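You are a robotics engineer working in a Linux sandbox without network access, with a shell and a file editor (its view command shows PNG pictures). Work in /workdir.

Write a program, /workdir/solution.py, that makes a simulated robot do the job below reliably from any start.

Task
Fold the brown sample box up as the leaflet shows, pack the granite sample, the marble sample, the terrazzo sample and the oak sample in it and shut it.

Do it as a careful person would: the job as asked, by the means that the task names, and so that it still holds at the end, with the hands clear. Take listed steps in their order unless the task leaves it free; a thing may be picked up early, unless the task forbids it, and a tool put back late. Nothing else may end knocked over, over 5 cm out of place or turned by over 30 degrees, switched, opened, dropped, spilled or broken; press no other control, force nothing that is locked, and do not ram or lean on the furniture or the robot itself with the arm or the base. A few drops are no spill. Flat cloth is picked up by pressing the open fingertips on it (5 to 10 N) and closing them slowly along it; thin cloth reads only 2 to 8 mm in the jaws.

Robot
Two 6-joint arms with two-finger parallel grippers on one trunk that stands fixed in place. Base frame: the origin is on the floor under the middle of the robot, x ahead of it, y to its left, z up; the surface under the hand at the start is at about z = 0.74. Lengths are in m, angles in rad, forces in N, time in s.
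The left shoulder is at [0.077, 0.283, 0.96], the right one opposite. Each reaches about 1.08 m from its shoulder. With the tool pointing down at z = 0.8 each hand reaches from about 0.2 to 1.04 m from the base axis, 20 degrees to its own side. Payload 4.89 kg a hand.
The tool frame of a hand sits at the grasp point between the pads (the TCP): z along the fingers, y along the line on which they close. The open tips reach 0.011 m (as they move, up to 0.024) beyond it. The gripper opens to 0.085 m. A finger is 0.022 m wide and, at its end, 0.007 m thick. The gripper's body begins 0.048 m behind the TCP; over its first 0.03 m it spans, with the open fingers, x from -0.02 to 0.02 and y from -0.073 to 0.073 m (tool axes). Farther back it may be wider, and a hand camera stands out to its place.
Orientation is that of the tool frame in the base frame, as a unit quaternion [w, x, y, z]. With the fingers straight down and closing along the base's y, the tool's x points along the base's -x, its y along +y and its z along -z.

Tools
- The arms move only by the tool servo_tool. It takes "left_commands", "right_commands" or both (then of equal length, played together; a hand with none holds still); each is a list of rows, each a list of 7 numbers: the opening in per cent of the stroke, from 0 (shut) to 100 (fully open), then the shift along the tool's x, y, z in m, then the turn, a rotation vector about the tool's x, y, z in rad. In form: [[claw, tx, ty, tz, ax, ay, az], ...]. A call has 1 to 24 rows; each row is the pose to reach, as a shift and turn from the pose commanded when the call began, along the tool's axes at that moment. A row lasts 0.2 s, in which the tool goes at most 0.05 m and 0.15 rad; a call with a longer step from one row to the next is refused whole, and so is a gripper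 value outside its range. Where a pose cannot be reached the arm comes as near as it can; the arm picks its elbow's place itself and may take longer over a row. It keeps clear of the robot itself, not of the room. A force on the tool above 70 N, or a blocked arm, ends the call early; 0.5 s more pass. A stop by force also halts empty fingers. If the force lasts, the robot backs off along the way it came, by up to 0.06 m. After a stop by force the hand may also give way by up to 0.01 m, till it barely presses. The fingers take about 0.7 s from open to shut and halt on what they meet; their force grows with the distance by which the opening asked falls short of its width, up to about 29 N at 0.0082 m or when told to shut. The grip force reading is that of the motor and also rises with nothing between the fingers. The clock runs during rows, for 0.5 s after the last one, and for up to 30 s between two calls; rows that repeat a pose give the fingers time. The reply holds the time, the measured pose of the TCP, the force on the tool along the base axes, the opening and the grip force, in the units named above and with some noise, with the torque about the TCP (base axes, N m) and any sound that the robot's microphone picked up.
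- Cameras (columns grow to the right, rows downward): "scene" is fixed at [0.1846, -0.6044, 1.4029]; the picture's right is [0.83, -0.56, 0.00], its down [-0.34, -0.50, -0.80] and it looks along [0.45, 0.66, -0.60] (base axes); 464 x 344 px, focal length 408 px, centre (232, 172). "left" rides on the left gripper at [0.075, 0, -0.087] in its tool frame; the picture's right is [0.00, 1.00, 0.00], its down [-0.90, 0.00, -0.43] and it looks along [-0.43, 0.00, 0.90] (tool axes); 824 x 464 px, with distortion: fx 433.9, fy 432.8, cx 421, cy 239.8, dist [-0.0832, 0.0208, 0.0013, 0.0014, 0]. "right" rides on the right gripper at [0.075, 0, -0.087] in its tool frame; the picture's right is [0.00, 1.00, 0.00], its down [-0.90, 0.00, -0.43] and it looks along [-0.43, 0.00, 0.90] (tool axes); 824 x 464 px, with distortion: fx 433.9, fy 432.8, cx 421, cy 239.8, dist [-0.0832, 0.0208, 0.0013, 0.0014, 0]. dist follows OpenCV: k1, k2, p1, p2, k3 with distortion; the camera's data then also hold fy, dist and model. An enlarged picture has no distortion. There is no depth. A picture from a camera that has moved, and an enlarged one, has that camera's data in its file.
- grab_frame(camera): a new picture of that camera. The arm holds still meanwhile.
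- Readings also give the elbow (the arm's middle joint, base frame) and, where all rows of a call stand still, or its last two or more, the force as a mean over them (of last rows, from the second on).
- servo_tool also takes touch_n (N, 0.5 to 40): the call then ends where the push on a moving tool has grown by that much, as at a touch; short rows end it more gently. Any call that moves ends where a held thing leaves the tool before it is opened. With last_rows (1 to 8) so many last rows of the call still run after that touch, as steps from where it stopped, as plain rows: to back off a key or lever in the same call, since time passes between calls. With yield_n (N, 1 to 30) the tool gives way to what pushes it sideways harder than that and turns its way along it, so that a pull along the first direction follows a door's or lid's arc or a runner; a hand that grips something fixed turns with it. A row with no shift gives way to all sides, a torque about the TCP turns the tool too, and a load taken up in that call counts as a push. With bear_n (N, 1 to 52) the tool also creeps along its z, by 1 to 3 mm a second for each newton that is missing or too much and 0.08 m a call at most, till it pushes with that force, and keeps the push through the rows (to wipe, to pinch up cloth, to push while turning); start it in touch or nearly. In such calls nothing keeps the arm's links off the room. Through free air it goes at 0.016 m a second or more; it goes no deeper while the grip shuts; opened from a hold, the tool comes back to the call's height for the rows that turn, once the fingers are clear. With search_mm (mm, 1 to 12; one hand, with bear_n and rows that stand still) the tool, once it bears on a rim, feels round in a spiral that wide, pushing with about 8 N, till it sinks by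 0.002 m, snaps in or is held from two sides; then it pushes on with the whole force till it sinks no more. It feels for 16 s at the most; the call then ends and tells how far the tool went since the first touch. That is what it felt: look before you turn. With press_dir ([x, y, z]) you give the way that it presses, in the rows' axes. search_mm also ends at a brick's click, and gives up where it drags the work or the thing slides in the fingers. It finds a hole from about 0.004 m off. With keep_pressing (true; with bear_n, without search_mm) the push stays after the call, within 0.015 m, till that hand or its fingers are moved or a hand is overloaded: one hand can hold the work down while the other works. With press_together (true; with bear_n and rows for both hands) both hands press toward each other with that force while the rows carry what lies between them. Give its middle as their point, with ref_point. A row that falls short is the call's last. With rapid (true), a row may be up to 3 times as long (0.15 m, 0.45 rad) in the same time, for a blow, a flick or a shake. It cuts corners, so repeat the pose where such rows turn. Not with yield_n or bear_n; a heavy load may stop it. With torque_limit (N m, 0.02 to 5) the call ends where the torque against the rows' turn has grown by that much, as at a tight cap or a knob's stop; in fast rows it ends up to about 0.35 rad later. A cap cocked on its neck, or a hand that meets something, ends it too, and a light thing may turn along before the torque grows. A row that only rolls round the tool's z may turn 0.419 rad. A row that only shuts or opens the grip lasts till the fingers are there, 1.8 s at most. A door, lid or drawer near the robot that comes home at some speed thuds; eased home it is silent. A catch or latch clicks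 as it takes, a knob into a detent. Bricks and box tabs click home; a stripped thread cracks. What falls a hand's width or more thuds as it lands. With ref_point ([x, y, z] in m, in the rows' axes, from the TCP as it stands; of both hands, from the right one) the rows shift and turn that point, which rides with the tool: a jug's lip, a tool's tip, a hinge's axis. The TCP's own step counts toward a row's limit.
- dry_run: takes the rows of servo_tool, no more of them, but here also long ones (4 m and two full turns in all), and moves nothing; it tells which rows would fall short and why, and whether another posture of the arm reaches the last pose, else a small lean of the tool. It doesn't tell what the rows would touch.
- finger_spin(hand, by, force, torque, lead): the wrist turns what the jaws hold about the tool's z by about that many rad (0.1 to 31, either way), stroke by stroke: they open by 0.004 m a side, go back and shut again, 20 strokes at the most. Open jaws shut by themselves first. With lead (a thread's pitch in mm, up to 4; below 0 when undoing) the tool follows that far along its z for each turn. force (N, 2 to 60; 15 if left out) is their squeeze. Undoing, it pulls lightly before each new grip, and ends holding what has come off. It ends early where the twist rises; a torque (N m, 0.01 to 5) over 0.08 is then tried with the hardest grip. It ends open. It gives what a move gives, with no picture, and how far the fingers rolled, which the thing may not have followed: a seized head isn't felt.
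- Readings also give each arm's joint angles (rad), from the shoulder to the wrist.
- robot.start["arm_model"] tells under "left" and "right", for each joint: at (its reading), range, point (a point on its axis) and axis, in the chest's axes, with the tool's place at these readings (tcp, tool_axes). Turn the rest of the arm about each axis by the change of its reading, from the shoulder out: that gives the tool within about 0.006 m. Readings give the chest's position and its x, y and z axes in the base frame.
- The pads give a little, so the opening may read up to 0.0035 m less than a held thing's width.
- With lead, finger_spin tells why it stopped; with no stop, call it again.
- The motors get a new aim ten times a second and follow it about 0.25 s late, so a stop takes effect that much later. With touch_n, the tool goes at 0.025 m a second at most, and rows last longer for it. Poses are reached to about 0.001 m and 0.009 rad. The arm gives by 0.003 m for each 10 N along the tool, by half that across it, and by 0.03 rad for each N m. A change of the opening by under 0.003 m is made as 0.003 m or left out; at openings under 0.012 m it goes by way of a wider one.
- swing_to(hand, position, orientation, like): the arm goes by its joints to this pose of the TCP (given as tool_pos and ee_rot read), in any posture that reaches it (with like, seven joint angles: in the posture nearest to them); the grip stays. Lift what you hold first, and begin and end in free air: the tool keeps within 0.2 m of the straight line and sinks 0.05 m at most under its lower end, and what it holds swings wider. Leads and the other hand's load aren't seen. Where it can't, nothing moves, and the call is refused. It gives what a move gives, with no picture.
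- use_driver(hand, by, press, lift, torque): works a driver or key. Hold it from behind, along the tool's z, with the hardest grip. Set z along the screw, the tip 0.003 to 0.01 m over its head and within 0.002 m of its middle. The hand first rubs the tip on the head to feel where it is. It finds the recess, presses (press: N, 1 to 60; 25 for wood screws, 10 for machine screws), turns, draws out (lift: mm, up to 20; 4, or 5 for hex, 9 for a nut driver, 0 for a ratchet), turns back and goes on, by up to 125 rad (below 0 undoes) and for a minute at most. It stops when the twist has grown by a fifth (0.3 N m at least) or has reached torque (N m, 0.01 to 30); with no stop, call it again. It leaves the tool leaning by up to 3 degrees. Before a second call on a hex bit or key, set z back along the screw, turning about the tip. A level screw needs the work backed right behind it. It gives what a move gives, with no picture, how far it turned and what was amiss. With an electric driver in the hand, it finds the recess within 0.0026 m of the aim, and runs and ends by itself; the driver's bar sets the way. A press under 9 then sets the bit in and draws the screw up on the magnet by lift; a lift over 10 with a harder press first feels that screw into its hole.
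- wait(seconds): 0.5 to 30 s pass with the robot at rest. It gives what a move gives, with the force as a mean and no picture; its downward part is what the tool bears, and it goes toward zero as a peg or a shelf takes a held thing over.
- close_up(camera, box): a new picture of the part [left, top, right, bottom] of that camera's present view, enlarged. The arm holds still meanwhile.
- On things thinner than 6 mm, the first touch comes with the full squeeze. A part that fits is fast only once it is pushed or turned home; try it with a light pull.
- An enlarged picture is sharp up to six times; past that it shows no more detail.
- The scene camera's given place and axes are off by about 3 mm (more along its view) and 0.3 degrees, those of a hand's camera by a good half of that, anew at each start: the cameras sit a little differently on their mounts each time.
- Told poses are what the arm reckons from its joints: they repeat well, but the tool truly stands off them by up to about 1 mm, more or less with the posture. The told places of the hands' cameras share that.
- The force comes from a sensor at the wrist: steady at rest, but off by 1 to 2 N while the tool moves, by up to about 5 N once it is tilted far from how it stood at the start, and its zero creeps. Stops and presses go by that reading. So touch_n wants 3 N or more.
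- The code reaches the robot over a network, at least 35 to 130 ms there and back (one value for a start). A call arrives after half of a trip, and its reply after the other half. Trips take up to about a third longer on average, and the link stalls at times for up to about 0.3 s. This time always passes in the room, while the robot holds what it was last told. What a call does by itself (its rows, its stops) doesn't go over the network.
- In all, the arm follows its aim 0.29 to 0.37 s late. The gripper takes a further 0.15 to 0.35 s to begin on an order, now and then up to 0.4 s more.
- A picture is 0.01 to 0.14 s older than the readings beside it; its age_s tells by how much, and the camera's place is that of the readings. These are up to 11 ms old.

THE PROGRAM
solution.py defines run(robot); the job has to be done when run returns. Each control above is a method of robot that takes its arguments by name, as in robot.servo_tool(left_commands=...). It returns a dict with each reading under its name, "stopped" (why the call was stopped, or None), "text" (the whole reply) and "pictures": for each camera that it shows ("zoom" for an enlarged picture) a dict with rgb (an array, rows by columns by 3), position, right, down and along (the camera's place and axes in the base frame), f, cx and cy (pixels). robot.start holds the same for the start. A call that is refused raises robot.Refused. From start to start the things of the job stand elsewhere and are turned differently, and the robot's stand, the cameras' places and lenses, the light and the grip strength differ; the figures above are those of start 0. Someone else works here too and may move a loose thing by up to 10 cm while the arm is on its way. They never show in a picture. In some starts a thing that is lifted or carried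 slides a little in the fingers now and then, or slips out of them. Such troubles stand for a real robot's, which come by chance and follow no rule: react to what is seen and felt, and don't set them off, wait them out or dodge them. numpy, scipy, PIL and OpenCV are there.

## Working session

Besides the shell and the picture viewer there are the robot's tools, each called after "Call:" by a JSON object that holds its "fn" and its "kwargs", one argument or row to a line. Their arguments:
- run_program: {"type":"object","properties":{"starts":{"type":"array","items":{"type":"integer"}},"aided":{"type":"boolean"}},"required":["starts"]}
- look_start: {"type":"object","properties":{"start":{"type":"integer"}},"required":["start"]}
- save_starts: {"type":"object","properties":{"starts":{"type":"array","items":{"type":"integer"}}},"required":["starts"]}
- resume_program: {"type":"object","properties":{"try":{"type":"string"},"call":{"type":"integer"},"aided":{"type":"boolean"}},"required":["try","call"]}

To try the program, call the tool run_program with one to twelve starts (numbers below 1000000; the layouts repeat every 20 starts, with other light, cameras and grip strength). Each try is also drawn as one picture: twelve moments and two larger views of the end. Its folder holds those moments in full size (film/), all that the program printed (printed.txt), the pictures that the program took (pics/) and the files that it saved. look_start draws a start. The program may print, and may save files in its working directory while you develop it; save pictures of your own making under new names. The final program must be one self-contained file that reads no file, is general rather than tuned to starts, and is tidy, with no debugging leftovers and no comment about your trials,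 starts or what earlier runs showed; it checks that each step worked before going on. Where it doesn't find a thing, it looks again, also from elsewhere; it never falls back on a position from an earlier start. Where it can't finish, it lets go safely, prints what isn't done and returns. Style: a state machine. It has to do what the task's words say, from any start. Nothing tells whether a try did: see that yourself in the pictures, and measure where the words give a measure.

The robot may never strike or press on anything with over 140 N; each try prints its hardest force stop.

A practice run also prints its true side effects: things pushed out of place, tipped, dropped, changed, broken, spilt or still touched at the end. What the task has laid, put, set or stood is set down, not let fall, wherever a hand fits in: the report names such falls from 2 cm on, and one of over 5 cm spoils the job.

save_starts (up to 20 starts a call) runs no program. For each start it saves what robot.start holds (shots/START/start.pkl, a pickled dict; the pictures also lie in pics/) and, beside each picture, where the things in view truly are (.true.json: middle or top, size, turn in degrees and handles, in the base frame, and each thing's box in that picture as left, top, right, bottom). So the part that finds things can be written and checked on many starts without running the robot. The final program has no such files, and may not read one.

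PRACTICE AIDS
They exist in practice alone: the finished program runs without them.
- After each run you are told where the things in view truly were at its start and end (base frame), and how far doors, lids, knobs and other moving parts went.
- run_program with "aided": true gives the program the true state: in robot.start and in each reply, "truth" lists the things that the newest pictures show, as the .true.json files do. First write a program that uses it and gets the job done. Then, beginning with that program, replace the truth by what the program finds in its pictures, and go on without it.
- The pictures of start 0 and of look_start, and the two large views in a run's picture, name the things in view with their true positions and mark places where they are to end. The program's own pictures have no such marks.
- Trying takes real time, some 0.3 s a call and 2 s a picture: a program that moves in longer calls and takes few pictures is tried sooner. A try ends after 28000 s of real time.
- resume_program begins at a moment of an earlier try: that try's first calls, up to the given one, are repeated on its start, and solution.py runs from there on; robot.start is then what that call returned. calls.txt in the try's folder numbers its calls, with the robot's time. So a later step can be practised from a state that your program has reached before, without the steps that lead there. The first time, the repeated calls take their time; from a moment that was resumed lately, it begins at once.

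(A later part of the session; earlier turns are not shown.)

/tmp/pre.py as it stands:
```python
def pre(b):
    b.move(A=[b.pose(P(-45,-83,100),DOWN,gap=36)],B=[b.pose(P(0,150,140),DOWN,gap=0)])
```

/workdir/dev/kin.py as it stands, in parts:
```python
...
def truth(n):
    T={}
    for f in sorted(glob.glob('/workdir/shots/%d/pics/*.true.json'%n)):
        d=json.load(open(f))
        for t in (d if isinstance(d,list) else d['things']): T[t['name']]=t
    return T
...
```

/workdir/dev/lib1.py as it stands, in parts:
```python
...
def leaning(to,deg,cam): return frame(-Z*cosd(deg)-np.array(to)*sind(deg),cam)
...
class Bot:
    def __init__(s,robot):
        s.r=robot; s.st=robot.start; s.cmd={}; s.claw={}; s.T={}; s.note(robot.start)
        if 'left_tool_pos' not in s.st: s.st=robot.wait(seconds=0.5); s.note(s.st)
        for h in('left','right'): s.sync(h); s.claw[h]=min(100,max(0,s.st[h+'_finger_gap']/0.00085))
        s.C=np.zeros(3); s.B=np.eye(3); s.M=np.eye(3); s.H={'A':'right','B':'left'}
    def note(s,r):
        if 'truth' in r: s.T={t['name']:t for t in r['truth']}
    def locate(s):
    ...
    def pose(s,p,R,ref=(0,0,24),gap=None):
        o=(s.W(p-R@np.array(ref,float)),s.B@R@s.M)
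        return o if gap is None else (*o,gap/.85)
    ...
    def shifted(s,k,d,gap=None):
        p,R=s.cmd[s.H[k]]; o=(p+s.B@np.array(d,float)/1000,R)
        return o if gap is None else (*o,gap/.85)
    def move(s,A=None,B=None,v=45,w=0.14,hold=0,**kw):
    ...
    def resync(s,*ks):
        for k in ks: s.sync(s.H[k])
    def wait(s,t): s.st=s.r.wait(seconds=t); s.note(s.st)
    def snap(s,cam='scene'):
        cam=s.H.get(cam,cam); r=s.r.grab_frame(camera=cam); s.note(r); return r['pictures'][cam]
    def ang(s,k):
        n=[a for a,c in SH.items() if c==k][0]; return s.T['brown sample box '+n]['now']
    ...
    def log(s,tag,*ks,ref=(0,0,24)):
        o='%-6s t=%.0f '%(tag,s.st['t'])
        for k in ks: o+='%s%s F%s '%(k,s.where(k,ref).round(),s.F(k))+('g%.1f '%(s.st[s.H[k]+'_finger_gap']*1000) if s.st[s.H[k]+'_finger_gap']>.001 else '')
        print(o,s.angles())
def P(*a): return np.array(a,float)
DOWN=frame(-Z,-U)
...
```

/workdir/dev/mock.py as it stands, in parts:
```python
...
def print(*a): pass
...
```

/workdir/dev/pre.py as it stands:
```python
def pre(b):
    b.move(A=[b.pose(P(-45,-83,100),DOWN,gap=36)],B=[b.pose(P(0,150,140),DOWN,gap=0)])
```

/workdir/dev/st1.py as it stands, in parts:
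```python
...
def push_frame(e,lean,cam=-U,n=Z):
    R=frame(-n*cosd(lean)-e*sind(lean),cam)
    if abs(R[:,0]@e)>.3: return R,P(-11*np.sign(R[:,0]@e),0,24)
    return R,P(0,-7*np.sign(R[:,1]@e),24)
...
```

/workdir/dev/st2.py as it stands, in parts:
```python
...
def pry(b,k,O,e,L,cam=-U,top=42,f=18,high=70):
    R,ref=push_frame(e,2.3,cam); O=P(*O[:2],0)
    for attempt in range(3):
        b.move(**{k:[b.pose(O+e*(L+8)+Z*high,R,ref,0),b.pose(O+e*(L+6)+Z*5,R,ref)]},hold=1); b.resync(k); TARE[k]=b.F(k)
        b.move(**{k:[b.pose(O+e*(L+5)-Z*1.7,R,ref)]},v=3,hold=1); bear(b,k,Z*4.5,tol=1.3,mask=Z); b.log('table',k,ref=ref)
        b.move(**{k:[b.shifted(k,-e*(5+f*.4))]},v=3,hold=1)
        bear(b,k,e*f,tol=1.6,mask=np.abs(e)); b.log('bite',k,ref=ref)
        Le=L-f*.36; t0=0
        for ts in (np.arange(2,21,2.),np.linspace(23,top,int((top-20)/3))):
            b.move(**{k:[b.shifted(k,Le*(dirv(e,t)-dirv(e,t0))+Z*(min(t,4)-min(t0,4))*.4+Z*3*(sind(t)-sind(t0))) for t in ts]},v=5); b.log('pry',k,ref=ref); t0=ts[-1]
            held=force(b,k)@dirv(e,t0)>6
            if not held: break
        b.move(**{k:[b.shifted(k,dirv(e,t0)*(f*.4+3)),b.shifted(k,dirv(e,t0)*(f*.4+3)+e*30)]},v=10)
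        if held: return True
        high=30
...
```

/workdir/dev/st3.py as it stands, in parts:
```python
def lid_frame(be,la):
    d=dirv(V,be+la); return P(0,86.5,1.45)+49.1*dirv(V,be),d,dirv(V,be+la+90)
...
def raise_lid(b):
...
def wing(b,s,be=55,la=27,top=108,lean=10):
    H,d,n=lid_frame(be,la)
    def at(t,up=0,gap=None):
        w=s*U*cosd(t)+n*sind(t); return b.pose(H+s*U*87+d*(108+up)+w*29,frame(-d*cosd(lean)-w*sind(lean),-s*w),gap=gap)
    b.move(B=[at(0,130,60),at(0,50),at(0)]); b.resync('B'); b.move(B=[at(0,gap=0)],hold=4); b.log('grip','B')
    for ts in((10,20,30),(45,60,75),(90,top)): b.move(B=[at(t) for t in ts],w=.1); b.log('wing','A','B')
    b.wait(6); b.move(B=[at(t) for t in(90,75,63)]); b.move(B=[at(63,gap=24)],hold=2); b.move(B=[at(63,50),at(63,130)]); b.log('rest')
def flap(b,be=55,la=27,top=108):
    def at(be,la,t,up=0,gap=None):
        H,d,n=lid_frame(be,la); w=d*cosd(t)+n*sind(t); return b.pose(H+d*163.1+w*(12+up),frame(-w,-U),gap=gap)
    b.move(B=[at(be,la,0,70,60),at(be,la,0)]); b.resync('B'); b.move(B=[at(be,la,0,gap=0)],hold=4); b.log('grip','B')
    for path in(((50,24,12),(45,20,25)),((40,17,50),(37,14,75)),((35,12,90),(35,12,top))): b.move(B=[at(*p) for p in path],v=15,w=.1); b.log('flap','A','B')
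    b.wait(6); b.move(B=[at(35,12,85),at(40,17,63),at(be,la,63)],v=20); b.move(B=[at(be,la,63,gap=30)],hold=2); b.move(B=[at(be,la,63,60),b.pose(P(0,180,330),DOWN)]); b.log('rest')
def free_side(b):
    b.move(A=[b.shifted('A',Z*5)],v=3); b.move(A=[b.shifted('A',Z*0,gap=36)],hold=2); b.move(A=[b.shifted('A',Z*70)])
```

```bash
cd /workdir && cat dev/kin.py dev/mock.py dev/static.py dev/ortho.py; tail -5 runs/021_start16/calls.txt; cat runs/021_start16/log.txt | tail -20
```

```text
"""offline arm model: IK, joint limits, clearances (arm-arm, table, leaflet, samples)"""
import numpy as np, pickle, json, glob
from scipy.spatial.transform import Rotation as Rot
from scipy.spatial.distance import cdist
J=[0,1,3,4,5,6]
def rod(a,t):
    K=np.array([[0,-a[2],a[1]],[a[2],0,-a[0]],[-a[1],a[0],0]]); return np.eye(3)+np.sin(t)*K+(1-np.cos(t))*K@K
def seg(a,b,r,n): return [(*(a+(b-a)*t),r) for t in np.linspace(0,1,n)]
def hand_spheres(gap):
    g=gap/2; tz=np.interp(gap,[0,20,43,60,75,85],[24,24,22,19,15,11.5]); o=[]; n=[]
    for s in(1,-1):
        for x in(-7.5,7.5):
            for d in(3.5,12,22,32): o.append((x,s*(g+3.5),tz-d,3.5)); n.append('pad')
        for x in(-7,7):
            for d,y in((13,6),(25,11),(37,17),(48,23)): o.append((x,s*(g+y),tz-d,7.5)); n.append('fol')
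        for x in(-10,10):
            for t in(.33,.66,1): o.append((x,s*((g+22)*(1-t)+(52+g*.27)*t),(tz-48)*(1-t)-66*t,10)); n.append('knu')
    for x,y,z,r in((0,0,-68,20),(0,22,-70,20),(0,-22,-70,20),(0,0,-92,39),(0,0,-120,39)): o.append((x,y,z,r)); n.append('base')
    for y in(-12,12):
        o.append((82,y,-97,20)); n.append('cam'); o.append((55,y,-110,12)); n.append('cam'); o.append((-38,y,-95,14)); n.append('box')
    return np.array(o,float)/1000,n
class Arm:
    def __init__(s,m):
        s.at=np.array(m['at'])[J]; s.rng=np.array(m['range'])[J]; s.p=np.array(m['point'])[J]+[0,0,.96]
        s.a=np.array(m['axis'],float)[J]; s.a/=np.linalg.norm(s.a,axis=1)[:,None]
        s.tcp=np.array(m['tcp'])+[0,0,.96]; s.R=Rot.from_matrix(np.array(m['tool_axes']).T).as_matrix(); s.q=s.at.copy()
        p,a=s.p,s.a; inw=(p[4]-p[3]); inw/=np.linalg.norm(inw); tz=s.R[:,2]; w3=s.tcp-tz*.242; fw=(w3-p[4])/np.linalg.norm(w3-p[4])
        el=p[2]+inw*.131
        s.links=[(1,seg(p[1],el,.06,8),'upper'),(2,seg(p[2],p[3],.045,9)+seg(p[2],el,.058,3)+seg(p[3]-inw*.02,p[3]+inw*.05,.042,3),'fore'),
                 (3,seg(p[4]-fw*.025,p[4]+fw*.05,.042,4)+seg(p[4],p[4]-inw*.06,.04,2),'w2'),(4,seg(w3-tz*.025,w3+tz*.09,.042,6),'w3')]
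    def fk(s,q):
        R=np.eye(3); t=np.zeros(3); T=[]; ax=[]; pt=[]
        for i in range(6):
            ax.append(R@s.a[i]); pt.append(R@s.p[i]+t)
            r=rod(s.a[i],q[i]-s.at[i]); t=t+R@(s.p[i]-r@s.p[i]); R=R@r; T.append((R,t))
        return R@s.tcp+t,R@s.R,T,np.array(ax),np.array(pt)
    def ik(s,p,R):
        for it in range(25):
            P,Q,T,ax,pt=s.fk(s.q); D=R@Q.T; e=np.r_[p-P,.3*Rot.from_matrix(D).as_rotvec()]
            if np.abs(e).max()<3e-4: break
            Jm=np.r_[np.cross(ax,P-pt).T,.3*ax.T]
            s.q=np.clip(s.q+np.clip(np.linalg.solve(Jm.T@Jm+1e-5*np.eye(6),Jm.T@e),-.3,.3),s.rng[:,0],s.rng[:,1])
        s.last=(P,Q,T); s.sv=np.linalg.svd(np.r_[np.cross(ax,P-pt).T,.3*ax.T])[1][-1]; return np.abs(e).max()*1000
    def spheres(s,gap):
        P,Q,T=s.last; o=[]; n=[]
        for i,sp,name in s.links:
            sp=np.array(sp); o.append(np.c_[sp[:,:3]@T[i][0].T+T[i][1],sp[:,3]]); n+=[name]*len(sp)
        h,hn=hand_spheres(gap); o.append(np.c_[h[:,:3]@Q.T+P,h[:,3]])
        return np.vstack(o),n+hn
def truth(n):
    T={}
    for f in sorted(glob.glob('/workdir/shots/%d/pics/*.true.json'%n)):
        d=json.load(open(f))
        for t in (d if isinstance(d,list) else d['things']): T[t['name']]=t
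    return T
def boxdist(S,t):
    th=np.radians(t.get('yaw',0)); R=rod([0,0,1],th); d=np.abs((S[:,:3]-t['centre'])@R)-np.array(t['size'])/2
    return np.linalg.norm(np.maximum(d,0),axis=1)+np.minimum(d.max(1),0)-S[:,3]
LEAF={0:(.268,.812,-.168,.828),1:(.14,.748,-.26,.852),2:(.12,.92,-.308,.968),3:(.22,.84,-.24,.852),4:(.2,.72,-.252,.78),5:(.268,.972,-.16,.94),6:(.28,.892,-.14,.828),7:(.12,.892,-.32,.9),8:(.24,.78,-.172,.84),9:(.28,.772,-.148,.772),10:(.42,.744,-.04,.672),11:(.188,.896,-.248,.904),12:(.24,.924,-.2,.916),13:(.08,.712,-.34,.736),14:(.08,.892,-.332,.856),15:(.32,.856,-.12,.936),16:(.18,.784,-.24,.744),17:(.06,.868,-.372,.948),18:(.3,.884,-.14,.884),19:(.22,.816,-.188,.764)}
def leafdist(S,n):
    y0,x0,y1,x1=LEAF[n]; a=np.array([x0,y0,.74]); b=np.array([x1,y1,.74]); L=np.linalg.norm(b-a); e=(b-a)/L
    f=np.cross([0,0,1],e); f*=np.sign(f[0]); up=f*.55+np.array([0,0,.835]); d=S[:,:3]-a
    return np.linalg.norm(d-np.clip(d@e,0,L)[:,None]*e-np.clip(d@up,0,.317)[:,None]*up,axis=1)-S[:,3]
class Mock:
    Refused=RuntimeError
    def __init__(s,n):
        st=pickle.load(open('/workdir/shots/%d/start.pkl'%n,'rb')); s.n=n; s.T=truth(n); s.tag=''; s.worst={}; s.t=0
        s.arm={h:Arm(st['arm_model'][h]) for h in('left','right')}; s.gap={h:85 for h in s.arm}
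        s.cmd={h:(a.tcp.copy(),a.R.copy()) for h,a in s.arm.items()}
        for h,a in s.arm.items(): a.ik(*s.cmd[h])
        s.start=s.reply()
    def reply(s):
        r={'stopped':None,'text':'','t':s.t,'truth':list(s.T.values()),'pictures':{'scene':None,'left':None,'right':None}}
        for h,(p,R) in s.cmd.items():
            q=Rot.from_matrix(R).as_quat(); r.update({h+'_tool_pos':p,h+'_ee_rot':q[[3,0,1,2]],h+'_contact_force':np.zeros(3),h+'_finger_gap':s.gap[h]/1000})
        return r
    def rec(s,kind,val,what):
        k=(s.tag,kind)
        if k not in s.worst or val<s.worst[k][0]: s.worst[k]=(val,what)
    def servo_tool(s,**kw):
        rows={h:kw[h+'_commands'] for h in s.arm if h+'_commands' in kw}; c0=dict(s.cmd)
        for i in range(len(next(iter(rows.values())))):
            s.t+=.2; moved=False
            for h,r in rows.items():
                r=r[i]; p0,R0=c0[h]; new=(p0+R0@r[1:4],R0@Rot.from_rotvec(r[4:7]).as_matrix()); s.gap[h]=r[0]*.85
                moved|=np.abs(new[0]-s.cmd[h][0]).max()>1e-5 or np.abs(new[1]-s.cmd[h][1]).max()>1e-4
                s.cmd[h]=new; a=s.arm[h]; e=a.ik(*new); m=np.minimum(a.q-a.rng[:,0],a.rng[:,1]-a.q)
                s.rec('lim',np.degrees(m.min()) if e<1 else -e,h[0]+'q%d'%(m.argmin()+1)); s.rec('sv',a.sv*1000,h[0])
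            if moved: s.check()
        s.t+=.6; return s.reply()
    def check(s):
        (L,ln),(R,rn)=[s.arm[h].spheres(s.gap[h]) for h in('left','right')]
        D=cdist(L[:,:3],R[:,:3])-L[:,3:]-R[:,3]; i,j=np.unravel_index(D.argmin(),D.shape); s.rec('arms',D[i,j]*1000,'l'+ln[i]+'-r'+rn[j])
        for S,n,h in((L,ln,'l'),(R,rn,'r')):
            z=S[:,2]-S[:,3]-.74+np.array([x in('pad','fol') for x in n]); s.rec('table',z.min()*1000,h+n[z.argmin()])
            d=leafdist(S,s.n); s.rec('leaf',d.min()*1000,h+n[d.argmin()])
            for name,t in s.T.items():
                if name.endswith('sample'):
                    if 'size' not in t or len(t['size'])<3: continue
                    d=boxdist(S,t); s.rec('leaf' if 'leaflet' in name else 'samp',d.min()*1000,h+n[d.argmin()]+'-'+name[:4])
    def wait(s,seconds): s.t+=seconds; return s.reply()
    def grab_frame(s,camera): return s.reply()
LIM={'lim':8,'sv':35,'arms':25,'table':15,'leaf':25,'samp':12}
def report(ms,lim=LIM):
    keys=list(dict.fromkeys(k for m in ms for k in m.worst))
    for k in keys:
        v=sorted((m.worst[k][0],m.n,m.worst[k][1]) for m in ms if k in m.worst)
        bad=[x for x in v if x[0]<lim[k[1]]]
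        if bad: print('%-10s %-5s'%k,' '.join('%d:%.0f(%s)'%(n,x,w) for x,n,w in bad[:5]),'+%d'%(len(bad)-5) if len(bad)>5 else '')
import sys,os,builtins; sys.path.insert(0,'/workdir/dev'); os.chdir('/tmp')
from kin import Mock,report,LIM
from multiprocessing import Pool
src=''.join(open('/workdir/dev/'+f).read() for f in sys.argv[1].split(','))
exec(src)
def bear(*a,**k): pass
def force(b,k): return P(0,-20,20)+U*20*np.sign(b.where(k)[0])
def print(*a): pass
_loc=Bot.locate
def log(s,tag,*a,**k): pass
Bot.log=log
def one(n):
    m=Mock(n); b=Bot(m); b.locate()
    for st in sys.argv[2:]:
        m.tag=st[:10]; exec(st,globals(),{'b':b})
    m.arm=None; return m
if __name__=='__main__':
    with Pool(2) as p: ms=p.map(one,range(20))
    report(ms); builtins.print('t',ms[0].t)
import sys; sys.argv=['x','lib1.py']
exec(open('/workdir/dev/mock.py').read().split("if __name__")[0])
from builtins import print
MS=[Mock(n) for n in range(20)]; BS=[Bot(m) for m in MS]
for b in BS: b.locate()
def static(A,B,full=False):
    """A,B = (point, R, ref, gap) in the box frame; returns worst values over the layouts"""
    out={}
    for m,b in zip(MS,BS):
        m.worst={}
        for k,x in(('A',A),('B',B)):
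            h=b.H[k]; a=m.arm[h]; a.q=a.at.copy(); p,R=b.pose(x[0],x[1],x[2]); rv=Rot.from_matrix(a.R.T@R).as_rotvec(); m.gap[h]=x[3]
            for t in(.35,.7,1): e=a.ik(a.tcp+(p-a.tcp)*t,a.R@rot(rv*t))
            mm=np.minimum(a.q-a.rng[:,0],a.rng[:,1]-a.q); m.rec('lim',np.degrees(mm.min()) if e<1 else -1,k+'q%d'%(mm.argmin()+1))
        m.check()
        for (_,k),(v,w) in m.worst.items(): out.setdefault(k,[]).append((v,m.n,w))
    return ' | '.join('%s '%k+' '.join('%.0f@%d:%s'%x for x in sorted(out[k])[:2 if full else 1]) for k in('lim','arms','leaf','table'))
import cv2,numpy as np,glob,json
def project(c,P):
    d=P-np.array(c['position'])
    z=d@np.array(c['along']); x=d@np.array(c['right'])/z; y=d@np.array(c['down'])/z
    if c.get('dist') is not None:
        k1,k2,p1,p2,k3=c['dist']; r=x*x+y*y; g=1+k1*r+k2*r*r+k3*r**3
        x,y=x*g+2*p1*x*y+p2*(r+2*x*x), y*g+p1*(r+2*y*y)+2*p2*x*y
    return c['f']*x+c['cx'], c.get('fy',c['f'])*y+c['cy']
if __name__=='__main__':
    th=np.radians(18.3); C=np.array([0.498,0.097]); s=0.0003
    u,v=np.meshgrid(np.arange(-0.15,0.15,s),np.arange(-0.21,0.37,s),indexing='ij')
    P=np.stack([C[0]+u*np.cos(th)-v*np.sin(th),C[1]+u*np.sin(th)+v*np.cos(th),0*u+0.7428],-1)
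    acc=np.zeros(u.shape+(3,));w=np.zeros(u.shape)
    for f in sorted(glob.glob('runs/003_start9/pics/0[12]*zoom.png')):
        c=json.load(open(f[:-3]+'json')); im=cv2.imread(f)
        x,y=project(c,P); ok=(x>0)&(y>0)&(x<im.shape[1]-1)&(y<im.shape[0]-1)
        acc+=cv2.remap(im,x.astype('f'),y.astype('f'),1)*ok[...,None]; w+=ok
    o=(acc/np.maximum(w,1)[...,None]).astype('u1')
    cv2.imwrite('/tmp/ortho_raw.png',o)
    for a in range(-140,150,20):
        r=int(round((a/1000+0.15)/s)); cv2.line(o,(0,r),(12,r),(255,255,255)); cv2.putText(o,str(a),(14,r+4),0,0.45,(255,255,255))
    for a in range(-200,370,20):
        r=int(round((a/1000+0.21)/s)); cv2.line(o,(r,0),(r,12),(255,255,255)); cv2.putText(o,str(a),(r-14,26),0,0.45,(255,255,255))
    cv2.imwrite('/tmp/ortho.png',o)
114 260.1 s servo_tool
115 263.7 s wait
116 266.4 s servo_tool
117 268.6 s servo_tool
118 270.3 s servo_tool
squeeze t=251 A[-45. -82.  12.] F[ 0.5 -2.4  4.9] g9.2  Rs=88 Ls=88 Rfe=90 Lfe=90 Rbe=88 Lbe=88 F=90 T=59 I=120 |[0. 1.] y5
top    t=252 B[ 60. -81.  53.] F[-0.2 -2.9  4. ] A[-45. -75.  12.] F[ 0.3 -2.2  4.8] g9.2  Rs=88 Ls=88 Rfe=90 Lfe=90 Rbe=88 Lbe=88 F=90 T=60 I=120 |[0. 1.] y5
top    t=253 B[ 60. -81.  51.] F[-1.2 -2.  11.4] A[-45. -75.  12.] F[ 1.1 -2.2  4.4] g9.2  Rs=88 Ls=88 Rfe=90 Lfe=90 Rbe=88 Lbe=88 F=90 T=60 I=119 |[0. 1.] y5
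top    t=254 B[ 60. -81.  51.] F[-2.9 -1.4 17.9] A[-45. -75.  12.] F[ 1.3 -2.2  4.1] g9.2  Rs=88 Ls=88 Rfe=90 Lfe=90 Rbe=88 Lbe=88 F=90 T=61 I=119 |[0. 1.] y5
top    t=256 B[ 60. -81.  51.] F[-4.5 -0.9 24.6] A[-45. -75.  12.] F[ 1.8 -2.4  3.5] g9.2  Rs=88 Ls=88 Rfe=90 Lfe=90 Rbe=88 Lbe=88 F=90 T=62 I=118 |[0. 1.] y5
top    t=257 B[ 60. -81.  50.] F[-6.2  0.5 30. ] A[-45. -75.  11.] F[ 2.5 -2.6  2.1] g9.2  Rs=88 Ls=88 Rfe=90 Lfe=90 Rbe=88 Lbe=88 F=90 T=68 I=112 |[0. 1.] y5
   ! ['heard: click, click']
top    t=258 B[ 60. -81.  49.] F[-7.5  1.7 33.4] A[-45. -75.  11.] F[ 2.9 -2.2  1.3] g9.7  Rs=89 Ls=89 Rfe=90 Lfe=90 Rbe=88 Lbe=88 F=90 T=80 I=100 |[1. 1.] y4 tilt1
top    t=259 B[ 61. -81.  49.] F[-9.3  2.2 39.9] A[-44. -75.  11.] F[ 3.7 -2.3  1. ] g9.7  Rs=89 Ls=89 Rfe=90 Lfe=90 Rbe=88 Lbe=88 F=90 T=81 I=99 |[1. 1.] y4 tilt1
top    t=260 B[ 61. -82.  48.] F[-8.8  4.  46. ] A[-44. -75.  11.] F[ 4.1 -2.8  0.4] g9.7  Rs=89 Ls=89 Rfe=90 Lfe=90 Rbe=88 Lbe=88 F=90 T=84 I=96 |[1. 1.] y4 tilt1
top    t=264 B[ 57. -86.  52.] F[-8.1  3.4 44.6]  Rs=89 Ls=89 Rfe=90 Lfe=90 Rbe=88 Lbe=88 F=90 T=88 I=92 |[2. 1.] y4 tilt1
top    t=266 B[ 56.  -5. 114.] F[ 0.2 -3.4  1.1]  Rs=89 Ls=89 Rfe=90 Lfe=90 Rbe=88 Lbe=88 F=90 T=89 I=92 |[1. 1.] y4
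open   t=269 A[-46. -81.  10.] F[-0.1 -0.3  0.3] g50.4  Rs=89 Ls=89 Rfe=90 Lfe=90 Rbe=88 Lbe=88 F=89 T=87 I=92 |[1. 1.] y4
done   t=270  Rs=89 Ls=89 Rfe=90 Lfe=90 Rbe=88 Lbe=88 F=89 T=87 I=92 |[1. 1.] y4
```

View /workdir/start0/pics/000_scene.png

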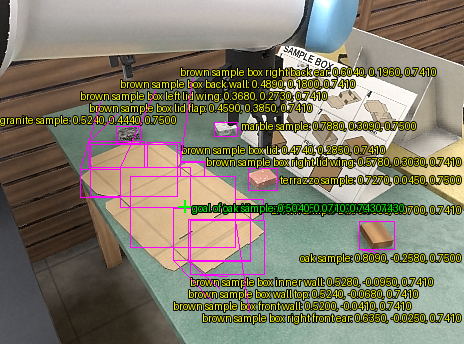

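```bash
cd /workdir && cat > dev/e7.py <<'EOF'
def run(robot):
    b=Bot(robot); b.snap('scene'); b.locate()
    raise_lid(b); b.snap('scene'); b.log('rest')
    be,la=b.ang('B'),b.ang('Lid')
    for s in(1,-1):
        wing(b,s,be,la); b.snap('scene'); b.log('rest'); be,la=b.ang('B'),b.ang('Lid')
    flap(b,be,la); b.snap('scene'); b.log('rest')
    free_side(b); b.log('end')
EOF
cat dev/lib1.py dev/st1.py dev/st2.py dev/st3.py dev/e7.py > solution.py
```

```text
(no output)
```

Call:
{"fn": "resume_program", "kwargs": {
  "try": "021_start16",
  "call": 118,
  "aided": true
}}

```text
start 16: the program crashed; ended at 330 s after 24 calls; force stops 0; side effects: sb box left side is still touched; sb box roll is still touched; picture: runs/022_start16/film.png
truly, at the start (base frame, m): brown sample box middle [0.535, -0.033, 0.741], turned 4.0 degrees; granite sample middle [0.609, 0.339, 0.75], turned -3.0 degrees; brown sample box inside top [0.535, -0.032, 0.743], turned 4.0 degrees; marble sample middle [0.678, 0.249, 0.75], turned 40.0 degrees; terrazzo sample middle [0.556, -0.441, 0.75], turned -10.0 degrees; oak sample middle [0.608, -0.315, 0.75], turned 70.0 degrees; brown sample box lid middle [0.519, 0.183, 0.741], turned to 0.0 degrees (shut 90.0, open 0.0); brown sample box inner wall middle [0.547, -0.2, 0.741], turned to 0.0 degrees (shut 90.0, open 0.0); brown sample box back wall middle [0.527, 0.078, 0.741], turned to -0.0 degrees (shut 90.0, open 0.0); brown sample box right lid wing middle [0.625, 0.194, 0.741], turned to 0.0 degrees (shut 90.0, open 0.0); brown sample box wall top middle [0.545, -0.172, 0.741], turned to -0.0 degrees (shut 90.0, open 0.0); brown sample box right back ear middle [0.643, 0.085, 0.741], turned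 to 0.0 degrees (shut 90.0, open 0.0); brown sample box front wall middle [0.543, -0.144, 0.741], turned to -0.0 degrees (shut 90.0, open 0.0); brown sample box left lid wing middle [0.413, 0.179, 0.741], turned to 0.0 degrees (shut 90.0, open 0.0); brown sample box right front ear middle [0.659, -0.137, 0.741], turned to -0.0 degrees (shut 90.0, open 0.0); brown sample box left back ear middle [0.411, 0.068, 0.741], turned to 0.0 degrees (shut 90.0, open 0.0)
truly, at the end (base frame, m): brown sample box middle [0.539, -0.036, 0.742], turned 4.0 degrees; granite sample middle [0.609, 0.339, 0.75], turned -3.0 degrees; brown sample box inside top [0.539, -0.034, 0.743], turned 4.0 degrees; terrazzo sample middle [0.556, -0.441, 0.75], turned -10.0 degrees; oak sample middle [0.608, -0.315, 0.75], turned 70.0 degrees; brown sample box left front ear middle [0.483, -0.123, 0.766], turned to 89.6 degrees (shut 90.0, open 0.0); brown sample box left side middle [0.448, -0.042, 0.766], turned to 90.1 degrees (shut 90.0, open 0.0); brown sample box wall top middle [0.545, -0.119, 0.791], turned to 87.0 degrees (shut 90.0, open 0.0); brown sample box inner wall middle [0.544, -0.115, 0.767], turned to 92.1 degrees (shut 90.0, open 0.0); brown sample box front wall middle [0.545, -0.122, 0.766], turned to 89.4 degrees (shut 90.0, open 0.0); brown sample box lid flap middle [0.524, 0.167, 0.939], turned to 1.4 degrees (shut 90.0, open 0.0); brown sample box left back ear middle [0.469, 0.044, 0.766], turned to 88.1 degrees (shut 90.0, open 0.0); brown sample box right front ear middle [0.607, -0.114, 0.767], turned to 89.6 degrees (shut 90.0, open 0.0); brown sample box right lid wing middle [0.624, 0.116, 0.858], turned to 62.0 degrees (shut 90.0, open 0.0); brown sample box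 back wall middle [0.531, 0.069, 0.758], turned to 41.7 degrees (shut 90.0, open 0.0); brown sample box right side middle [0.63, -0.029, 0.766], turned to 89.0 degrees (shut 90.0, open 0.0)
truly, parts that move: brown sample box lid turns from 90 (shut) to 0 (open) degrees: 0 at the start, -0.7 to 46.3 on the way, 22.5 at the end; brown sample box inner wall turns from 90 (shut) to 0 (open) degrees: 0 at the start, 0 to 121.5 on the way, 92.1 at the end; brown sample box back wall turns from 90 (shut) to 0 (open) degrees: -0 at the start, -1.3 to 44.3 on the way, 41.7 at the end; brown sample box right lid wing turns from 90 (shut) to 0 (open) degrees: 0 at the start, -0.2 to 107.3 on the way, 62 at the end; brown sample box wall top turns from 90 (shut) to 0 (open) degrees: -0 at the start, -0 to 88.6 on the way, 87 at the end; brown sample box right back ear turns from 90 (shut) to 0 (open) degrees: 0 at the start, 0 to 88 on the way, 88 at the end; brown sample box front wall turns from 90 (shut) to 0 (open) degrees: -0 at the start, -0 to 90.5 on the way, 89.4 at the end; brown sample box left lid wing turns from 90 (shut) to 0 (open) degrees: 0 at the start, 0 to 0.1 on the way, 0.1 at the end
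Traceback (most recent call last):
  File "solution.py", line 258, in run
    wing(b,s,be,la); b.snap('scene'); b.log('rest'); be,la=b.ang('B'),b.ang('Lid')
                                                                      ~~~~~^^^^^^^
  File "solution.py", line 87, in ang
    n=[a for a,c in SH.items() if c==k][0]; return s.T['brown sample box '+n]['now']
                                                   ~~~^^^^^^^^^^^^^^^^^^^^^^^
KeyError: 'brown sample box lid'
```

```bash
cd /workdir && cat runs/022_start16/log.txt; cat runs/022_start16/calls.txt | tail -26 | tr '\n' ';'
```

```text
pitch  t=281 A[-92. -51.  36.] F[-1.3  0.1  7.7] g2.9  Rs=89 Ls=90 Rfe=90 Lfe=90 Lbe=88 F=89 T=87 I=92 |[-0. -4.] y4 tilt10
flat   t=286 A[-91. -45.  29.] F[-3.  -3.  21.9] g2.9 B[ -1. 330.  36.] F[0.8 0.5 1.2]  Ls=90 Rfe=90 Lfe=90 Lbe=88 F=89 T=87 I=92 Lid=7 |[-0. -3.] y4
lid    t=290 A[-91. -45.  29.] F[-2.7 -2.7 21.5] g2.9 B[ -1. 234. 186.] F[-0.2  1.3  0.8]  Ls=90 Rfe=90 Lfe=90 Lbe=88 F=89 T=87 I=92 Lid=14 Fl=3 |[-0. -3.] y4
lid    t=292 A[-91. -45.  29.] F[-2.5 -2.5 22.3] g3.3 B[ -0.  67. 230.] F[0.  0.7 0.8]  Ls=90 Rfe=90 Lfe=90 Lbe=90 F=89 T=87 I=92 Lid=11 Fl=2 |[-0. -3.] y4
lid    t=295 A[-91. -45.  29.] F[-2.4 -1.6 22.1] g3.3 B[  0. -39. 174.] F[0.2 1.1 1.3]  Ls=90 Lfe=90 Lbe=90 F=89 T=87 I=92 Lid=46 Fl=2 |[ 1. -3.] y4
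rest   t=305 B[ -1. 212. 262.] F[-0.  -0.2 -0.3]  Ls=90 Rfe=90 Lfe=90 Lbe=88 F=89 T=87 I=92 B=44 Lid=23 Fl=2 |[ 1. -3.] y4
rest   t=305  Rs=89 Ls=90 Rfe=90 Lfe=90 Lbe=88 F=89 T=87 I=92 B=44 Lid=23 Fl=2 |[ 1. -3.] y4
grip   t=311 B[116. 163. 136.] F[-0.6 -3.4  1. ] g2.9  Ls=90 Rfe=90 Lfe=90 Rbe=88 Lbe=88 F=89 T=87 I=92 Lid=24 |[ 1. -3.] y4
wing   t=312 A[-91. -45.  28.] F[-1.1 -1.7 20.7] g2.9 B[112. 150. 141.] F[ 1.3 -2.   0.3] g3.3  Ls=90 Rfe=90 Lfe=90 Rbe=88 Lbe=88 F=89 T=87 I=92 Lid=25 Rw=29 |[ 1. -3.] y4
wing   t=315 A[-91. -45.  28.] F[-1.  -1.3 20. ] g2.9 B[ 95. 138. 146.] F[ 0.7 -0.4  0.3] g3.3  Ls=90 Rfe=90 Lfe=90 Rbe=88 Lbe=88 F=89 T=87 I=92 Lid=26 Rw=74 |[ 1. -3.] y4
wing   t=317 A[-91. -45.  28.] F[-0.4 -1.6 19.9] g2.9 B[ 78. 138. 146.] F[ 0.2 -0.2 -0.3] g3.3  Ls=90 Rfe=90 Lfe=90 Rbe=88 Lbe=88 F=89 T=87 I=92 Lid=26 Rw=107 |[ 1. -3.] y4
rest   t=329  Rs=89 Ls=90 Rfe=90 Lfe=90 Lbe=88 F=89 T=87 I=92 B=42 Rw=62 |[ 1. -3.] y4
rest   t=329  Rs=89 Ls=90 Rfe=90 Lfe=90 Lbe=88 F=89 T=87 I=92 B=42 Rw=62 |[ 1. -3.] y4
117 268.6 s servo_tool;118 270.3 s servo_tool;119 270.4 s grab_frame;120 273.8 s servo_tool;121 277.8 s servo_tool;122 279.3 s servo_tool;123 281.3 s servo_tool;124 283.4 s servo_tool;125 285.4 s servo_tool;126 286.5 s servo_tool;127 289.5 s servo_tool;128 292.2 s servo_tool;129 294.6 s servo_tool;130 301.2 s wait;131 304.8 s servo_tool;132 304.9 s grab_frame;133 308.8 s servo_tool;134 310.6 s servo_tool;135 312.5 s servo_tool;136 315.1 s servo_tool;137 317.2 s servo_tool;138 323.9 s wait;139 326.0 s servo_tool;140 327.7 s servo_tool;141 329.4 s servo_tool;142 329.6 s grab_frame;
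```

View /workdir/runs/022_start16/film.png

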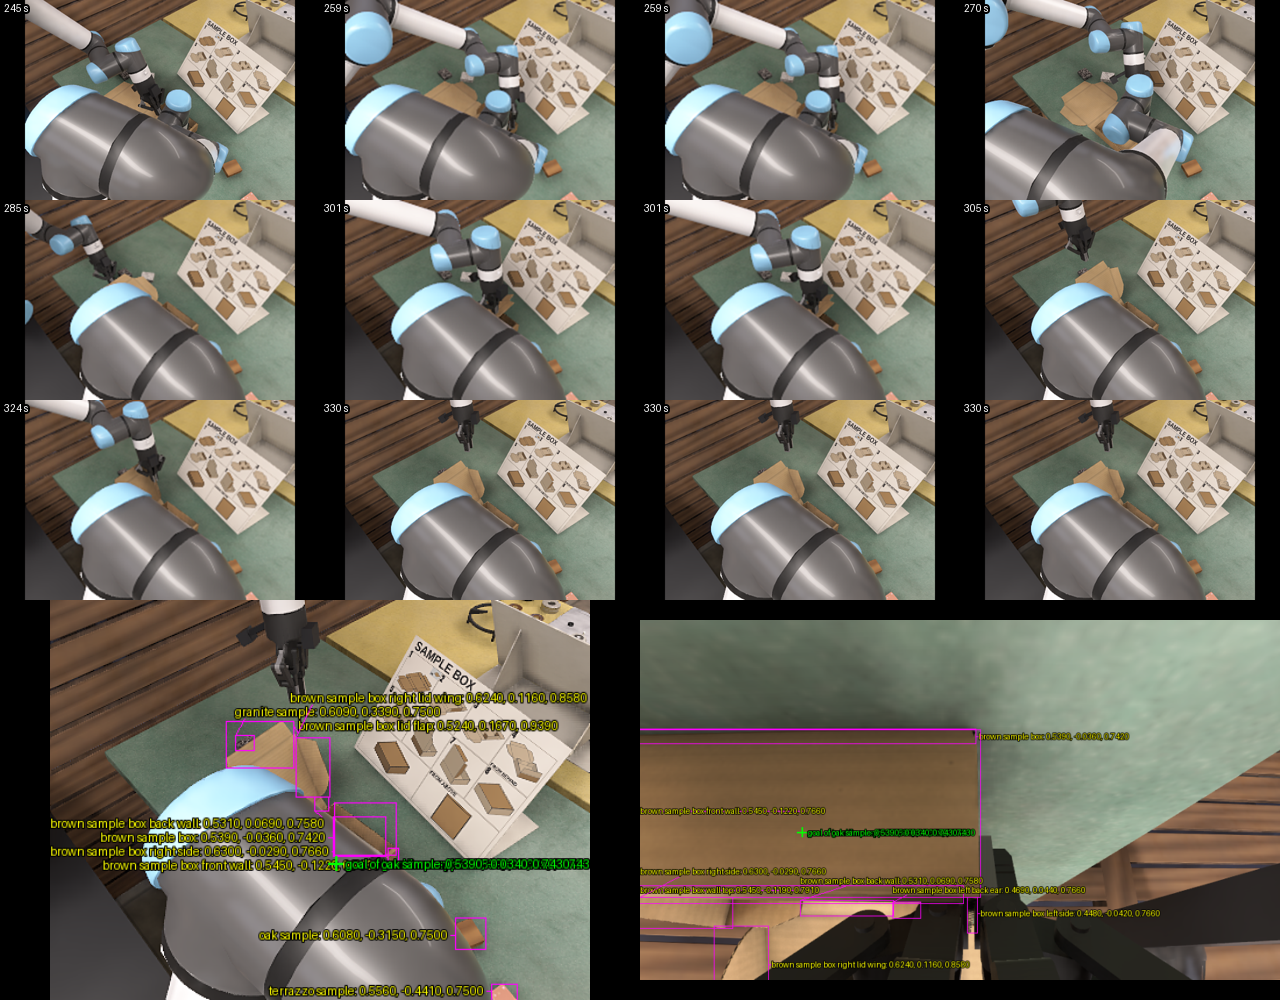

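```bash
cd /workdir && python3 - <<'EOF'
import re
s=open('dev/lib1.py').read()
s=s.replace("if 'truth' in r: s.T={t['name']:t for t in r['truth']}","if 'truth' in r: s.T={t['name']:t for t in r['truth']}; s.last.update(s.T)")
s=s.replace("s.T={}; s.note(robot.start)","s.T={}; s.last={}; s.note(robot.start)")
s=s.replace("return s.T['brown sample box '+n]['now']","return s.last['brown sample box '+n]['now']")
open('dev/lib1.py','w').write(s)
EOF
cat > dev/e7.py <<'EOF'
def run(robot):
    b=Bot(robot); b.snap('B'); b.snap('scene'); b.locate()
    b.move(A=[b.shifted('A',-Z*0,gap=0)]); b.log('start','A','B')
    be,la=42,23
    wing(b,-1,be,la); b.snap('scene'); b.log('rest')
    flap(b,be,la); b.snap('scene'); b.log('rest')
    free_side(b); b.snap('B'); b.log('end')
EOF
cat dev/lib1.py dev/st1.py dev/st2.py dev/st3.py dev/e7.py > solution.py
```

```text
(no output)
```

Call:
{"fn": "resume_program", "kwargs": {
  "try": "022_start16",
  "call": 142,
  "aided": true
}}

```text
start 16: the program ran to its end; ended at 383 s after 27 calls; force stops 0; side effects: none; picture: runs/023_start16/film.png
truly, at the start (base frame, m): brown sample box middle [0.535, -0.033, 0.741], turned 4.0 degrees; granite sample middle [0.609, 0.339, 0.75], turned -3.0 degrees; brown sample box inside top [0.535, -0.032, 0.743], turned 4.0 degrees; marble sample middle [0.678, 0.249, 0.75], turned 40.0 degrees; terrazzo sample middle [0.556, -0.441, 0.75], turned -10.0 degrees; oak sample middle [0.608, -0.315, 0.75], turned 70.0 degrees; brown sample box lid middle [0.519, 0.183, 0.741], turned to 0.0 degrees (shut 90.0, open 0.0); brown sample box inner wall middle [0.547, -0.2, 0.741], turned to 0.0 degrees (shut 90.0, open 0.0); brown sample box back wall middle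 [0.527, 0.078, 0.741], turned to -0.0 degrees (shut 90.0, open 0.0); brown sample box right lid wing middle [0.625, 0.194, 0.741], turned to 0.0 degrees (shut 90.0, open 0.0); brown sample box wall top middle [0.545, -0.172, 0.741], turned to -0.0 degrees (shut 90.0, open 0.0); brown sample box right back ear middle [0.643, 0.085, 0.741], turned to 0.0 degrees (shut 90.0, open 0.0); brown sample box front wall middle [0.543, -0.144, 0.741], turned to -0.0 degrees (shut 90.0, open 0.0); brown sample box left lid wing middle [0.413, 0.179, 0.741], turned to 0.0 degrees (shut 90.0, open 0.0); brown sample box right front ear middle [0.659, -0.137, 0.741], turned to -0.0 degrees (shut 90.0, open 0.0); brown sample box left back ear middle [0.411, 0.068, 0.741], turned to 0.0 degrees (shut 90.0, open 0.0)
truly, at the end (base frame, m): brown sample box middle [0.538, -0.036, 0.741], turned 4.0 degrees; granite sample middle [0.609, 0.339, 0.75], turned -3.0 degrees; brown sample box inside top [0.538, -0.034, 0.743], turned 4.0 degrees; marble sample middle [0.679, 0.25, 0.75], turned 39.0 degrees; terrazzo sample middle [0.556, -0.441, 0.75], turned -10.0 degrees; oak sample middle [0.608, -0.315, 0.75], turned 70.0 degrees; brown sample box left front ear middle [0.482, -0.124, 0.766], turned to 89.6 degrees (shut 90.0, open 0.0); brown sample box left side middle [0.447, -0.042, 0.766], turned to 90.0 degrees (shut 90.0, open 0.0); brown sample box wall top middle [0.544, -0.119, 0.791], turned to 87.0 degrees (shut 90.0, open 0.0); brown sample box inner wall middle [0.544, -0.116, 0.767], turned to 92.2 degrees (shut 90.0, open 0.0); brown sample box front wall middle [0.544, -0.123, 0.766], turned to 89.4 degrees (shut 90.0, open 0.0); brown sample box lid flap middle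 [0.526, 0.144, 0.938], turned to 61.2 degrees (shut 90.0, open 0.0); brown sample box left back ear middle [0.468, 0.043, 0.766], turned to 88.1 degrees (shut 90.0, open 0.0); brown sample box left lid wing middle [0.432, 0.101, 0.858], turned to 62.2 degrees (shut 90.0, open 0.0); brown sample box back wall middle [0.531, 0.069, 0.758], turned to 42.1 degrees (shut 90.0, open 0.0); brown sample box right side middle [0.63, -0.03, 0.766], turned to 89.0 degrees (shut 90.0, open 0.0)
truly, parts that move: brown sample box lid turns from 90 (shut) to 0 (open) degrees: 0 at the start, -0.7 to 46.3 on the way, 23 at the end; brown sample box inner wall turns from 90 (shut) to 0 (open) degrees: 0 at the start, 0 to 92.2 on the way, 92.2 at the end; brown sample box back wall turns from 90 (shut) to 0 (open) degrees: -0 at the start, -1.7 to 90.5 on the way, 42.1 at the end; brown sample box right lid wing turns from 90 (shut) to 0 (open) degrees: 0 at the start, -0.2 to 107.3 on the way, 62 at the end; brown sample box wall top turns from 90 (shut) to 0 (open) degrees: -0 at the start, -0 to 87.1 on the way, 87 at the end; brown sample box right back ear turns from 90 (shut) to 0 (open) degrees: 0 at the start, 0 to 88 on the way, 88 at the end; brown sample box front wall turns from 90 (shut) to 0 (open) degrees: -0 at the start, -0 to 89.4 on the way, 89.4 at the end; brown sample box left lid wing turns from 90 (shut) to 0 (open) degrees: 0 at the start, 0 to 107.6 on the way, 62.2 at the end
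```

```bash
cd /workdir && cat runs/023_start16/log.txt; tail -1 runs/023_start16/calls.txt; ls runs/023_start16/pics | tail
```

```text
start  t=331 A[-91. -42.  28.] F[-0.2 -0.4 20.7] g2.9 B[ 99. 194. 265.] F[ 0.3 -0.6  0.6] g24.0  Ls=90 Rfe=90 Lfe=90 Lbe=88 F=89 T=87 I=92 B=42 Rw=62 |[0. 0.] y4
grip   t=336 B[-116.  168.  132.] F[0.6 1.2 1. ] g2.9  Ls=90 Rfe=90 Lfe=90 Lbe=88 F=89 T=87 I=92 Lid=22 |[0. 0.] y4
wing   t=338 A[-91. -42.  28.] F[ 0.4 -1.2 20.2] g2.9 B[-113.  155.  138.] F[-0.6  0.6  0.2] g3.3  Ls=90 Rfe=90 Lfe=90 Lbe=88 F=89 T=87 I=92 Lid=22 Lw=29 |[0. 0.] y4
wing   t=340 A[-91. -42.  28.] F[-0.2 -1.3 20.6] g2.9 B[-95. 143. 144.] F[-0.  -0.2  0.5] g3.3  Ls=90 Rfe=90 Lfe=90 Lbe=88 F=89 T=87 I=92 Lid=22 Lw=75 |[0. 0.] y4
wing   t=342 A[-91. -42.  28.] F[ 0. -1. 20.] g2.9 B[-78. 143. 144.] F[-1.4 -1.1 -0.2] g3.3  Ls=90 Rfe=90 Lfe=90 Lbe=88 F=89 T=87 I=92 Lid=22 Lw=108 |[0. 0.] y4
rest   t=355  Ls=90 Rfe=90 Lfe=90 Lbe=88 F=89 T=87 I=92 B=43 Lw=62 |[0. 0.] y4
rest   t=355  Ls=90 Rfe=90 Lfe=90 Lbe=88 F=89 T=87 I=92 B=43 Lw=62 |[0. 0.] y4
grip   t=359 B[  0. 197. 192.] F[-0.  -0.5  1. ] g2.9  Ls=90 Lfe=90 Lbe=88 F=89 T=87 I=92 Lid=22 Rw=62 Lw=62 |[0. 0.] y4
flap   t=361 A[-91. -42.  28.] F[-0.4 -1.5 20.1] g2.9 B[ -0. 190. 195.] F[ 0.1 -2.8 -1.6] g2.9  Ls=90 Lfe=90 Lbe=88 F=89 T=87 I=92 Lid=24 Fl=23 Rw=62 Lw=62 |[0. 0.] y4
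flap   t=363 A[-91. -42.  28.] F[-0.1  0.3 19.5] g2.9 B[  0. 221. 167.] F[ 0.3 -1.3  0.4] g3.3  Ls=90 Lfe=90 Lbe=88 F=89 T=87 I=92 Lid=19 Fl=73 Rw=62 Lw=62 |[0. 0.] y4
flap   t=365 A[-91. -41.  28.] F[ 0.1  0.1 19.9] g2.9 B[ -0. 227. 153.] F[ 1.7 -1.5  1.6] g2.9  Ls=90 Lfe=90 Lbe=88 F=89 T=87 I=92 Lid=19 Fl=105 Rw=62 Lw=62 |[0. 1.] y4
rest   t=378  Rs=89 Ls=90 Rfe=90 Lfe=90 Lbe=88 F=89 T=87 I=92 B=42 Fl=61 |[0. 0.] y4
rest   t=378  Rs=89 Ls=90 Rfe=90 Lfe=90 Lbe=88 F=89 T=87 I=92 B=42 Fl=61 |[0. 0.] y4
end    t=383  Rs=89 Ls=90 Lfe=90 Lbe=88 F=89 T=87 I=92 B=42 Fl=61 Lw=62 |[-1.  0.] y4
169 383.0 s grab_frame
185_left.json
185_left.png
186_scene.json
186_scene.png
198_scene.json
198_scene.png
209_scene.json
209_scene.png
213_left.json
213_left.png
```

```bash
cd /workdir && cat > dev/st4.py <<'EOF'
def wings_in(b,be=42,la=23,s0=122,r=30,end=72):
    far='B' if b.B[1,0]>0 else 'A'
    if b.H['A']=='left': far={'A':'B','B':'A'}[far]
    side={k:(1 if k==far else -1) for k in 'AB'}
    def at(k,be,la,u,up=0):
        s=side[k]; H,d,n=lid_frame(be,la); R=leaning(s*U,4 if s>0 else 8,s*U if s<0 else U)
        return b.pose(H+d*s0+n*r+s*U*u+Z*up,R,P(-11,0,24),0)
    def both(ps,**kw): return b.move(**{k:[at(k,*p) for p in ps] for k in 'AB'},**kw)
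    both([(be,la,125,110),(be,la,118)]); b.resync('A','B'); b.log('beside','A','B')
    for u in(98,92,85): both([(be,la,u)],v=4,hold=1); b.log('push','A','B')
    for p in((55,23),(70,23),(82,25),(88,32),(89,40),(89,48),(89,56),(89,64),(89,end)):
        both([(*p,85)],v=8); b.snap('scene'); b.log('carry','A','B')
    b.wait(5); b.log('held','A','B')
    both([(89,end,100),(89,end,110,80)],v=10); b.snap('scene'); b.log('free','A','B')
    b.wait(3); b.snap('A'); b.log('free')
EOF
cat > dev/e7.py <<'EOF'
def run(robot):
    b=Bot(robot); b.snap('scene'); b.locate()
    b.move(A=[b.shifted('A',Z*100)]); 
    wings_in(b)
EOF
cat >> dev/pre.py <<'EOF'
def pre4(b):
    b.move(A=[b.pose(P(-90,-83,200),DOWN,gap=36)],B=[b.pose(P(0,180,330),DOWN,gap=0)])
EOF
python3 dev/mock.py lib1.py,st1.py,st2.py,st3.py,st4.py,pre.py 'pre4(b)' 'wings_in(b)'
```

```text
wings_in(b lim   17:-893(lq6) 2:-785(rq2) 3:-739(rq4) 6:-404(rq6) 8:-311(lq6) +6
wings_in(b sv    3:3(r) 2:4(r) 17:5(l) 14:6(l) 
wings_in(b arms  17:-31(lfol-rbase) 2:23(lknu-rcam) 14:23(lcam-rknu) 1:23(lknu-rcam) 8:23(lcam-rknu) 
wings_in(b table 2:-314(rknu) 3:-232(rw3) 17:-164(lw3) 
wings_in(b leaf  3:-6(rfore) 
wings_in(b samp  17:-28(lfore-gran) 3:-11(rw2-oak ) 2:-2(rfore-terr) 
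t 35.599999999999966
```

```bash
cd /workdir && python3 - <<'EOF'
s=open('dev/st4.py').read()
s=s.replace("R=leaning(s*U,4 if s>0 else 8,s*U if s<0 else U)","R,ref=push_frame(s*U,4 if s>0 else 8)").replace("R,P(-11,0,24),0)","R,ref,0)")
open('dev/st4.py','w').write(s)
EOF
python3 dev/mock.py lib1.py,st1.py,st2.py,st3.py,st4.py,pre.py 'pre4(b)' 'wings_in(b)'; python3 - <<'EOF'
import sys; sys.path.insert(0,'/workdir/dev')
from kin import truth
for n in range(20):
    b=truth(n)['brown sample box']; print(n,b['centre'][:2],b['yaw'],end=' | ')
EOF
```

```text
wings_in(b lim   17:-1001(lq4) 2:-824(rq2) 3:-794(rq2) 14:-329(lq3) 
wings_in(b sv    17:4(l) 14:4(l) 3:5(r) 2:5(r) 
wings_in(b arms  2:1(lfol-rknu) 17:12(lcam-rpad) 
wings_in(b table 17:-166(lw3) 2:-166(rw3) 3:-166(rw3) 14:-68(lknu) 
wings_in(b leaf  3:-21(rw2) 
wings_in(b samp  3:-44(rw2-oak ) 2:-19(rw2-terr) 14:8(lw3-oak ) 
t 31.599999999999977
0 [0.505, 0.07] 8.0 | 1 [0.496, 0.032] -19.0 | 2 [0.639, 0.069] -7.0 | 3 [0.555, 0.065] -13.0 | 4 [0.533, -0.074] 17.0 | 5 [0.66, 0.067] 25.0 | 6 [0.562, 0.185] 141.0 | 7 [0.631, -0.108] 27.0 | 8 [0.556, 0.039] -150.0 | 9 [0.498, 0.097] 18.0 | 10 [0.533, 0.113] 1.0 | 11 [0.602, -0.043] 25.0 | 12 [0.617, 0.083] 31.0 | 13 [0.445, -0.104] -15.0 | 14 [0.559, -0.06] -166.0 | 15 [0.665, 0.019] 5.0 | 16 [0.535, -0.033] 4.0 | 17 [0.63, 0.003] -163.0 | 18 [0.617, 0.007] 12.0 | 19 [0.548, -0.14] -24.0 | 
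```

```bash
cd /workdir && python3 - <<'EOF'
s=open('dev/st4.py').read()
s=s.replace("end=72):","end=72,far='B'):").replace("""    far='B' if b.B[1,0]>0 else 'A'
    if b.H['A']=='left': far={'A':'B','B':'A'}[far]
""","")
open('dev/st4.py','w').write(s)
EOF
python3 dev/mock.py lib1.py,st1.py,st2.py,st3.py,st4.py,pre.py 'pre4(b)' 'wings_in(b)'; cat dev/lib1.py dev/st1.py dev/st2.py dev/st3.py dev/st4.py dev/e7.py > solution.py
```

```text
wings_in(b arms  8:-10(lw3-rfore) 1:18(lfore-rw3) 14:19(lw3-rfore) 3:21(lfore-rw3) 
t 31.599999999999977
```

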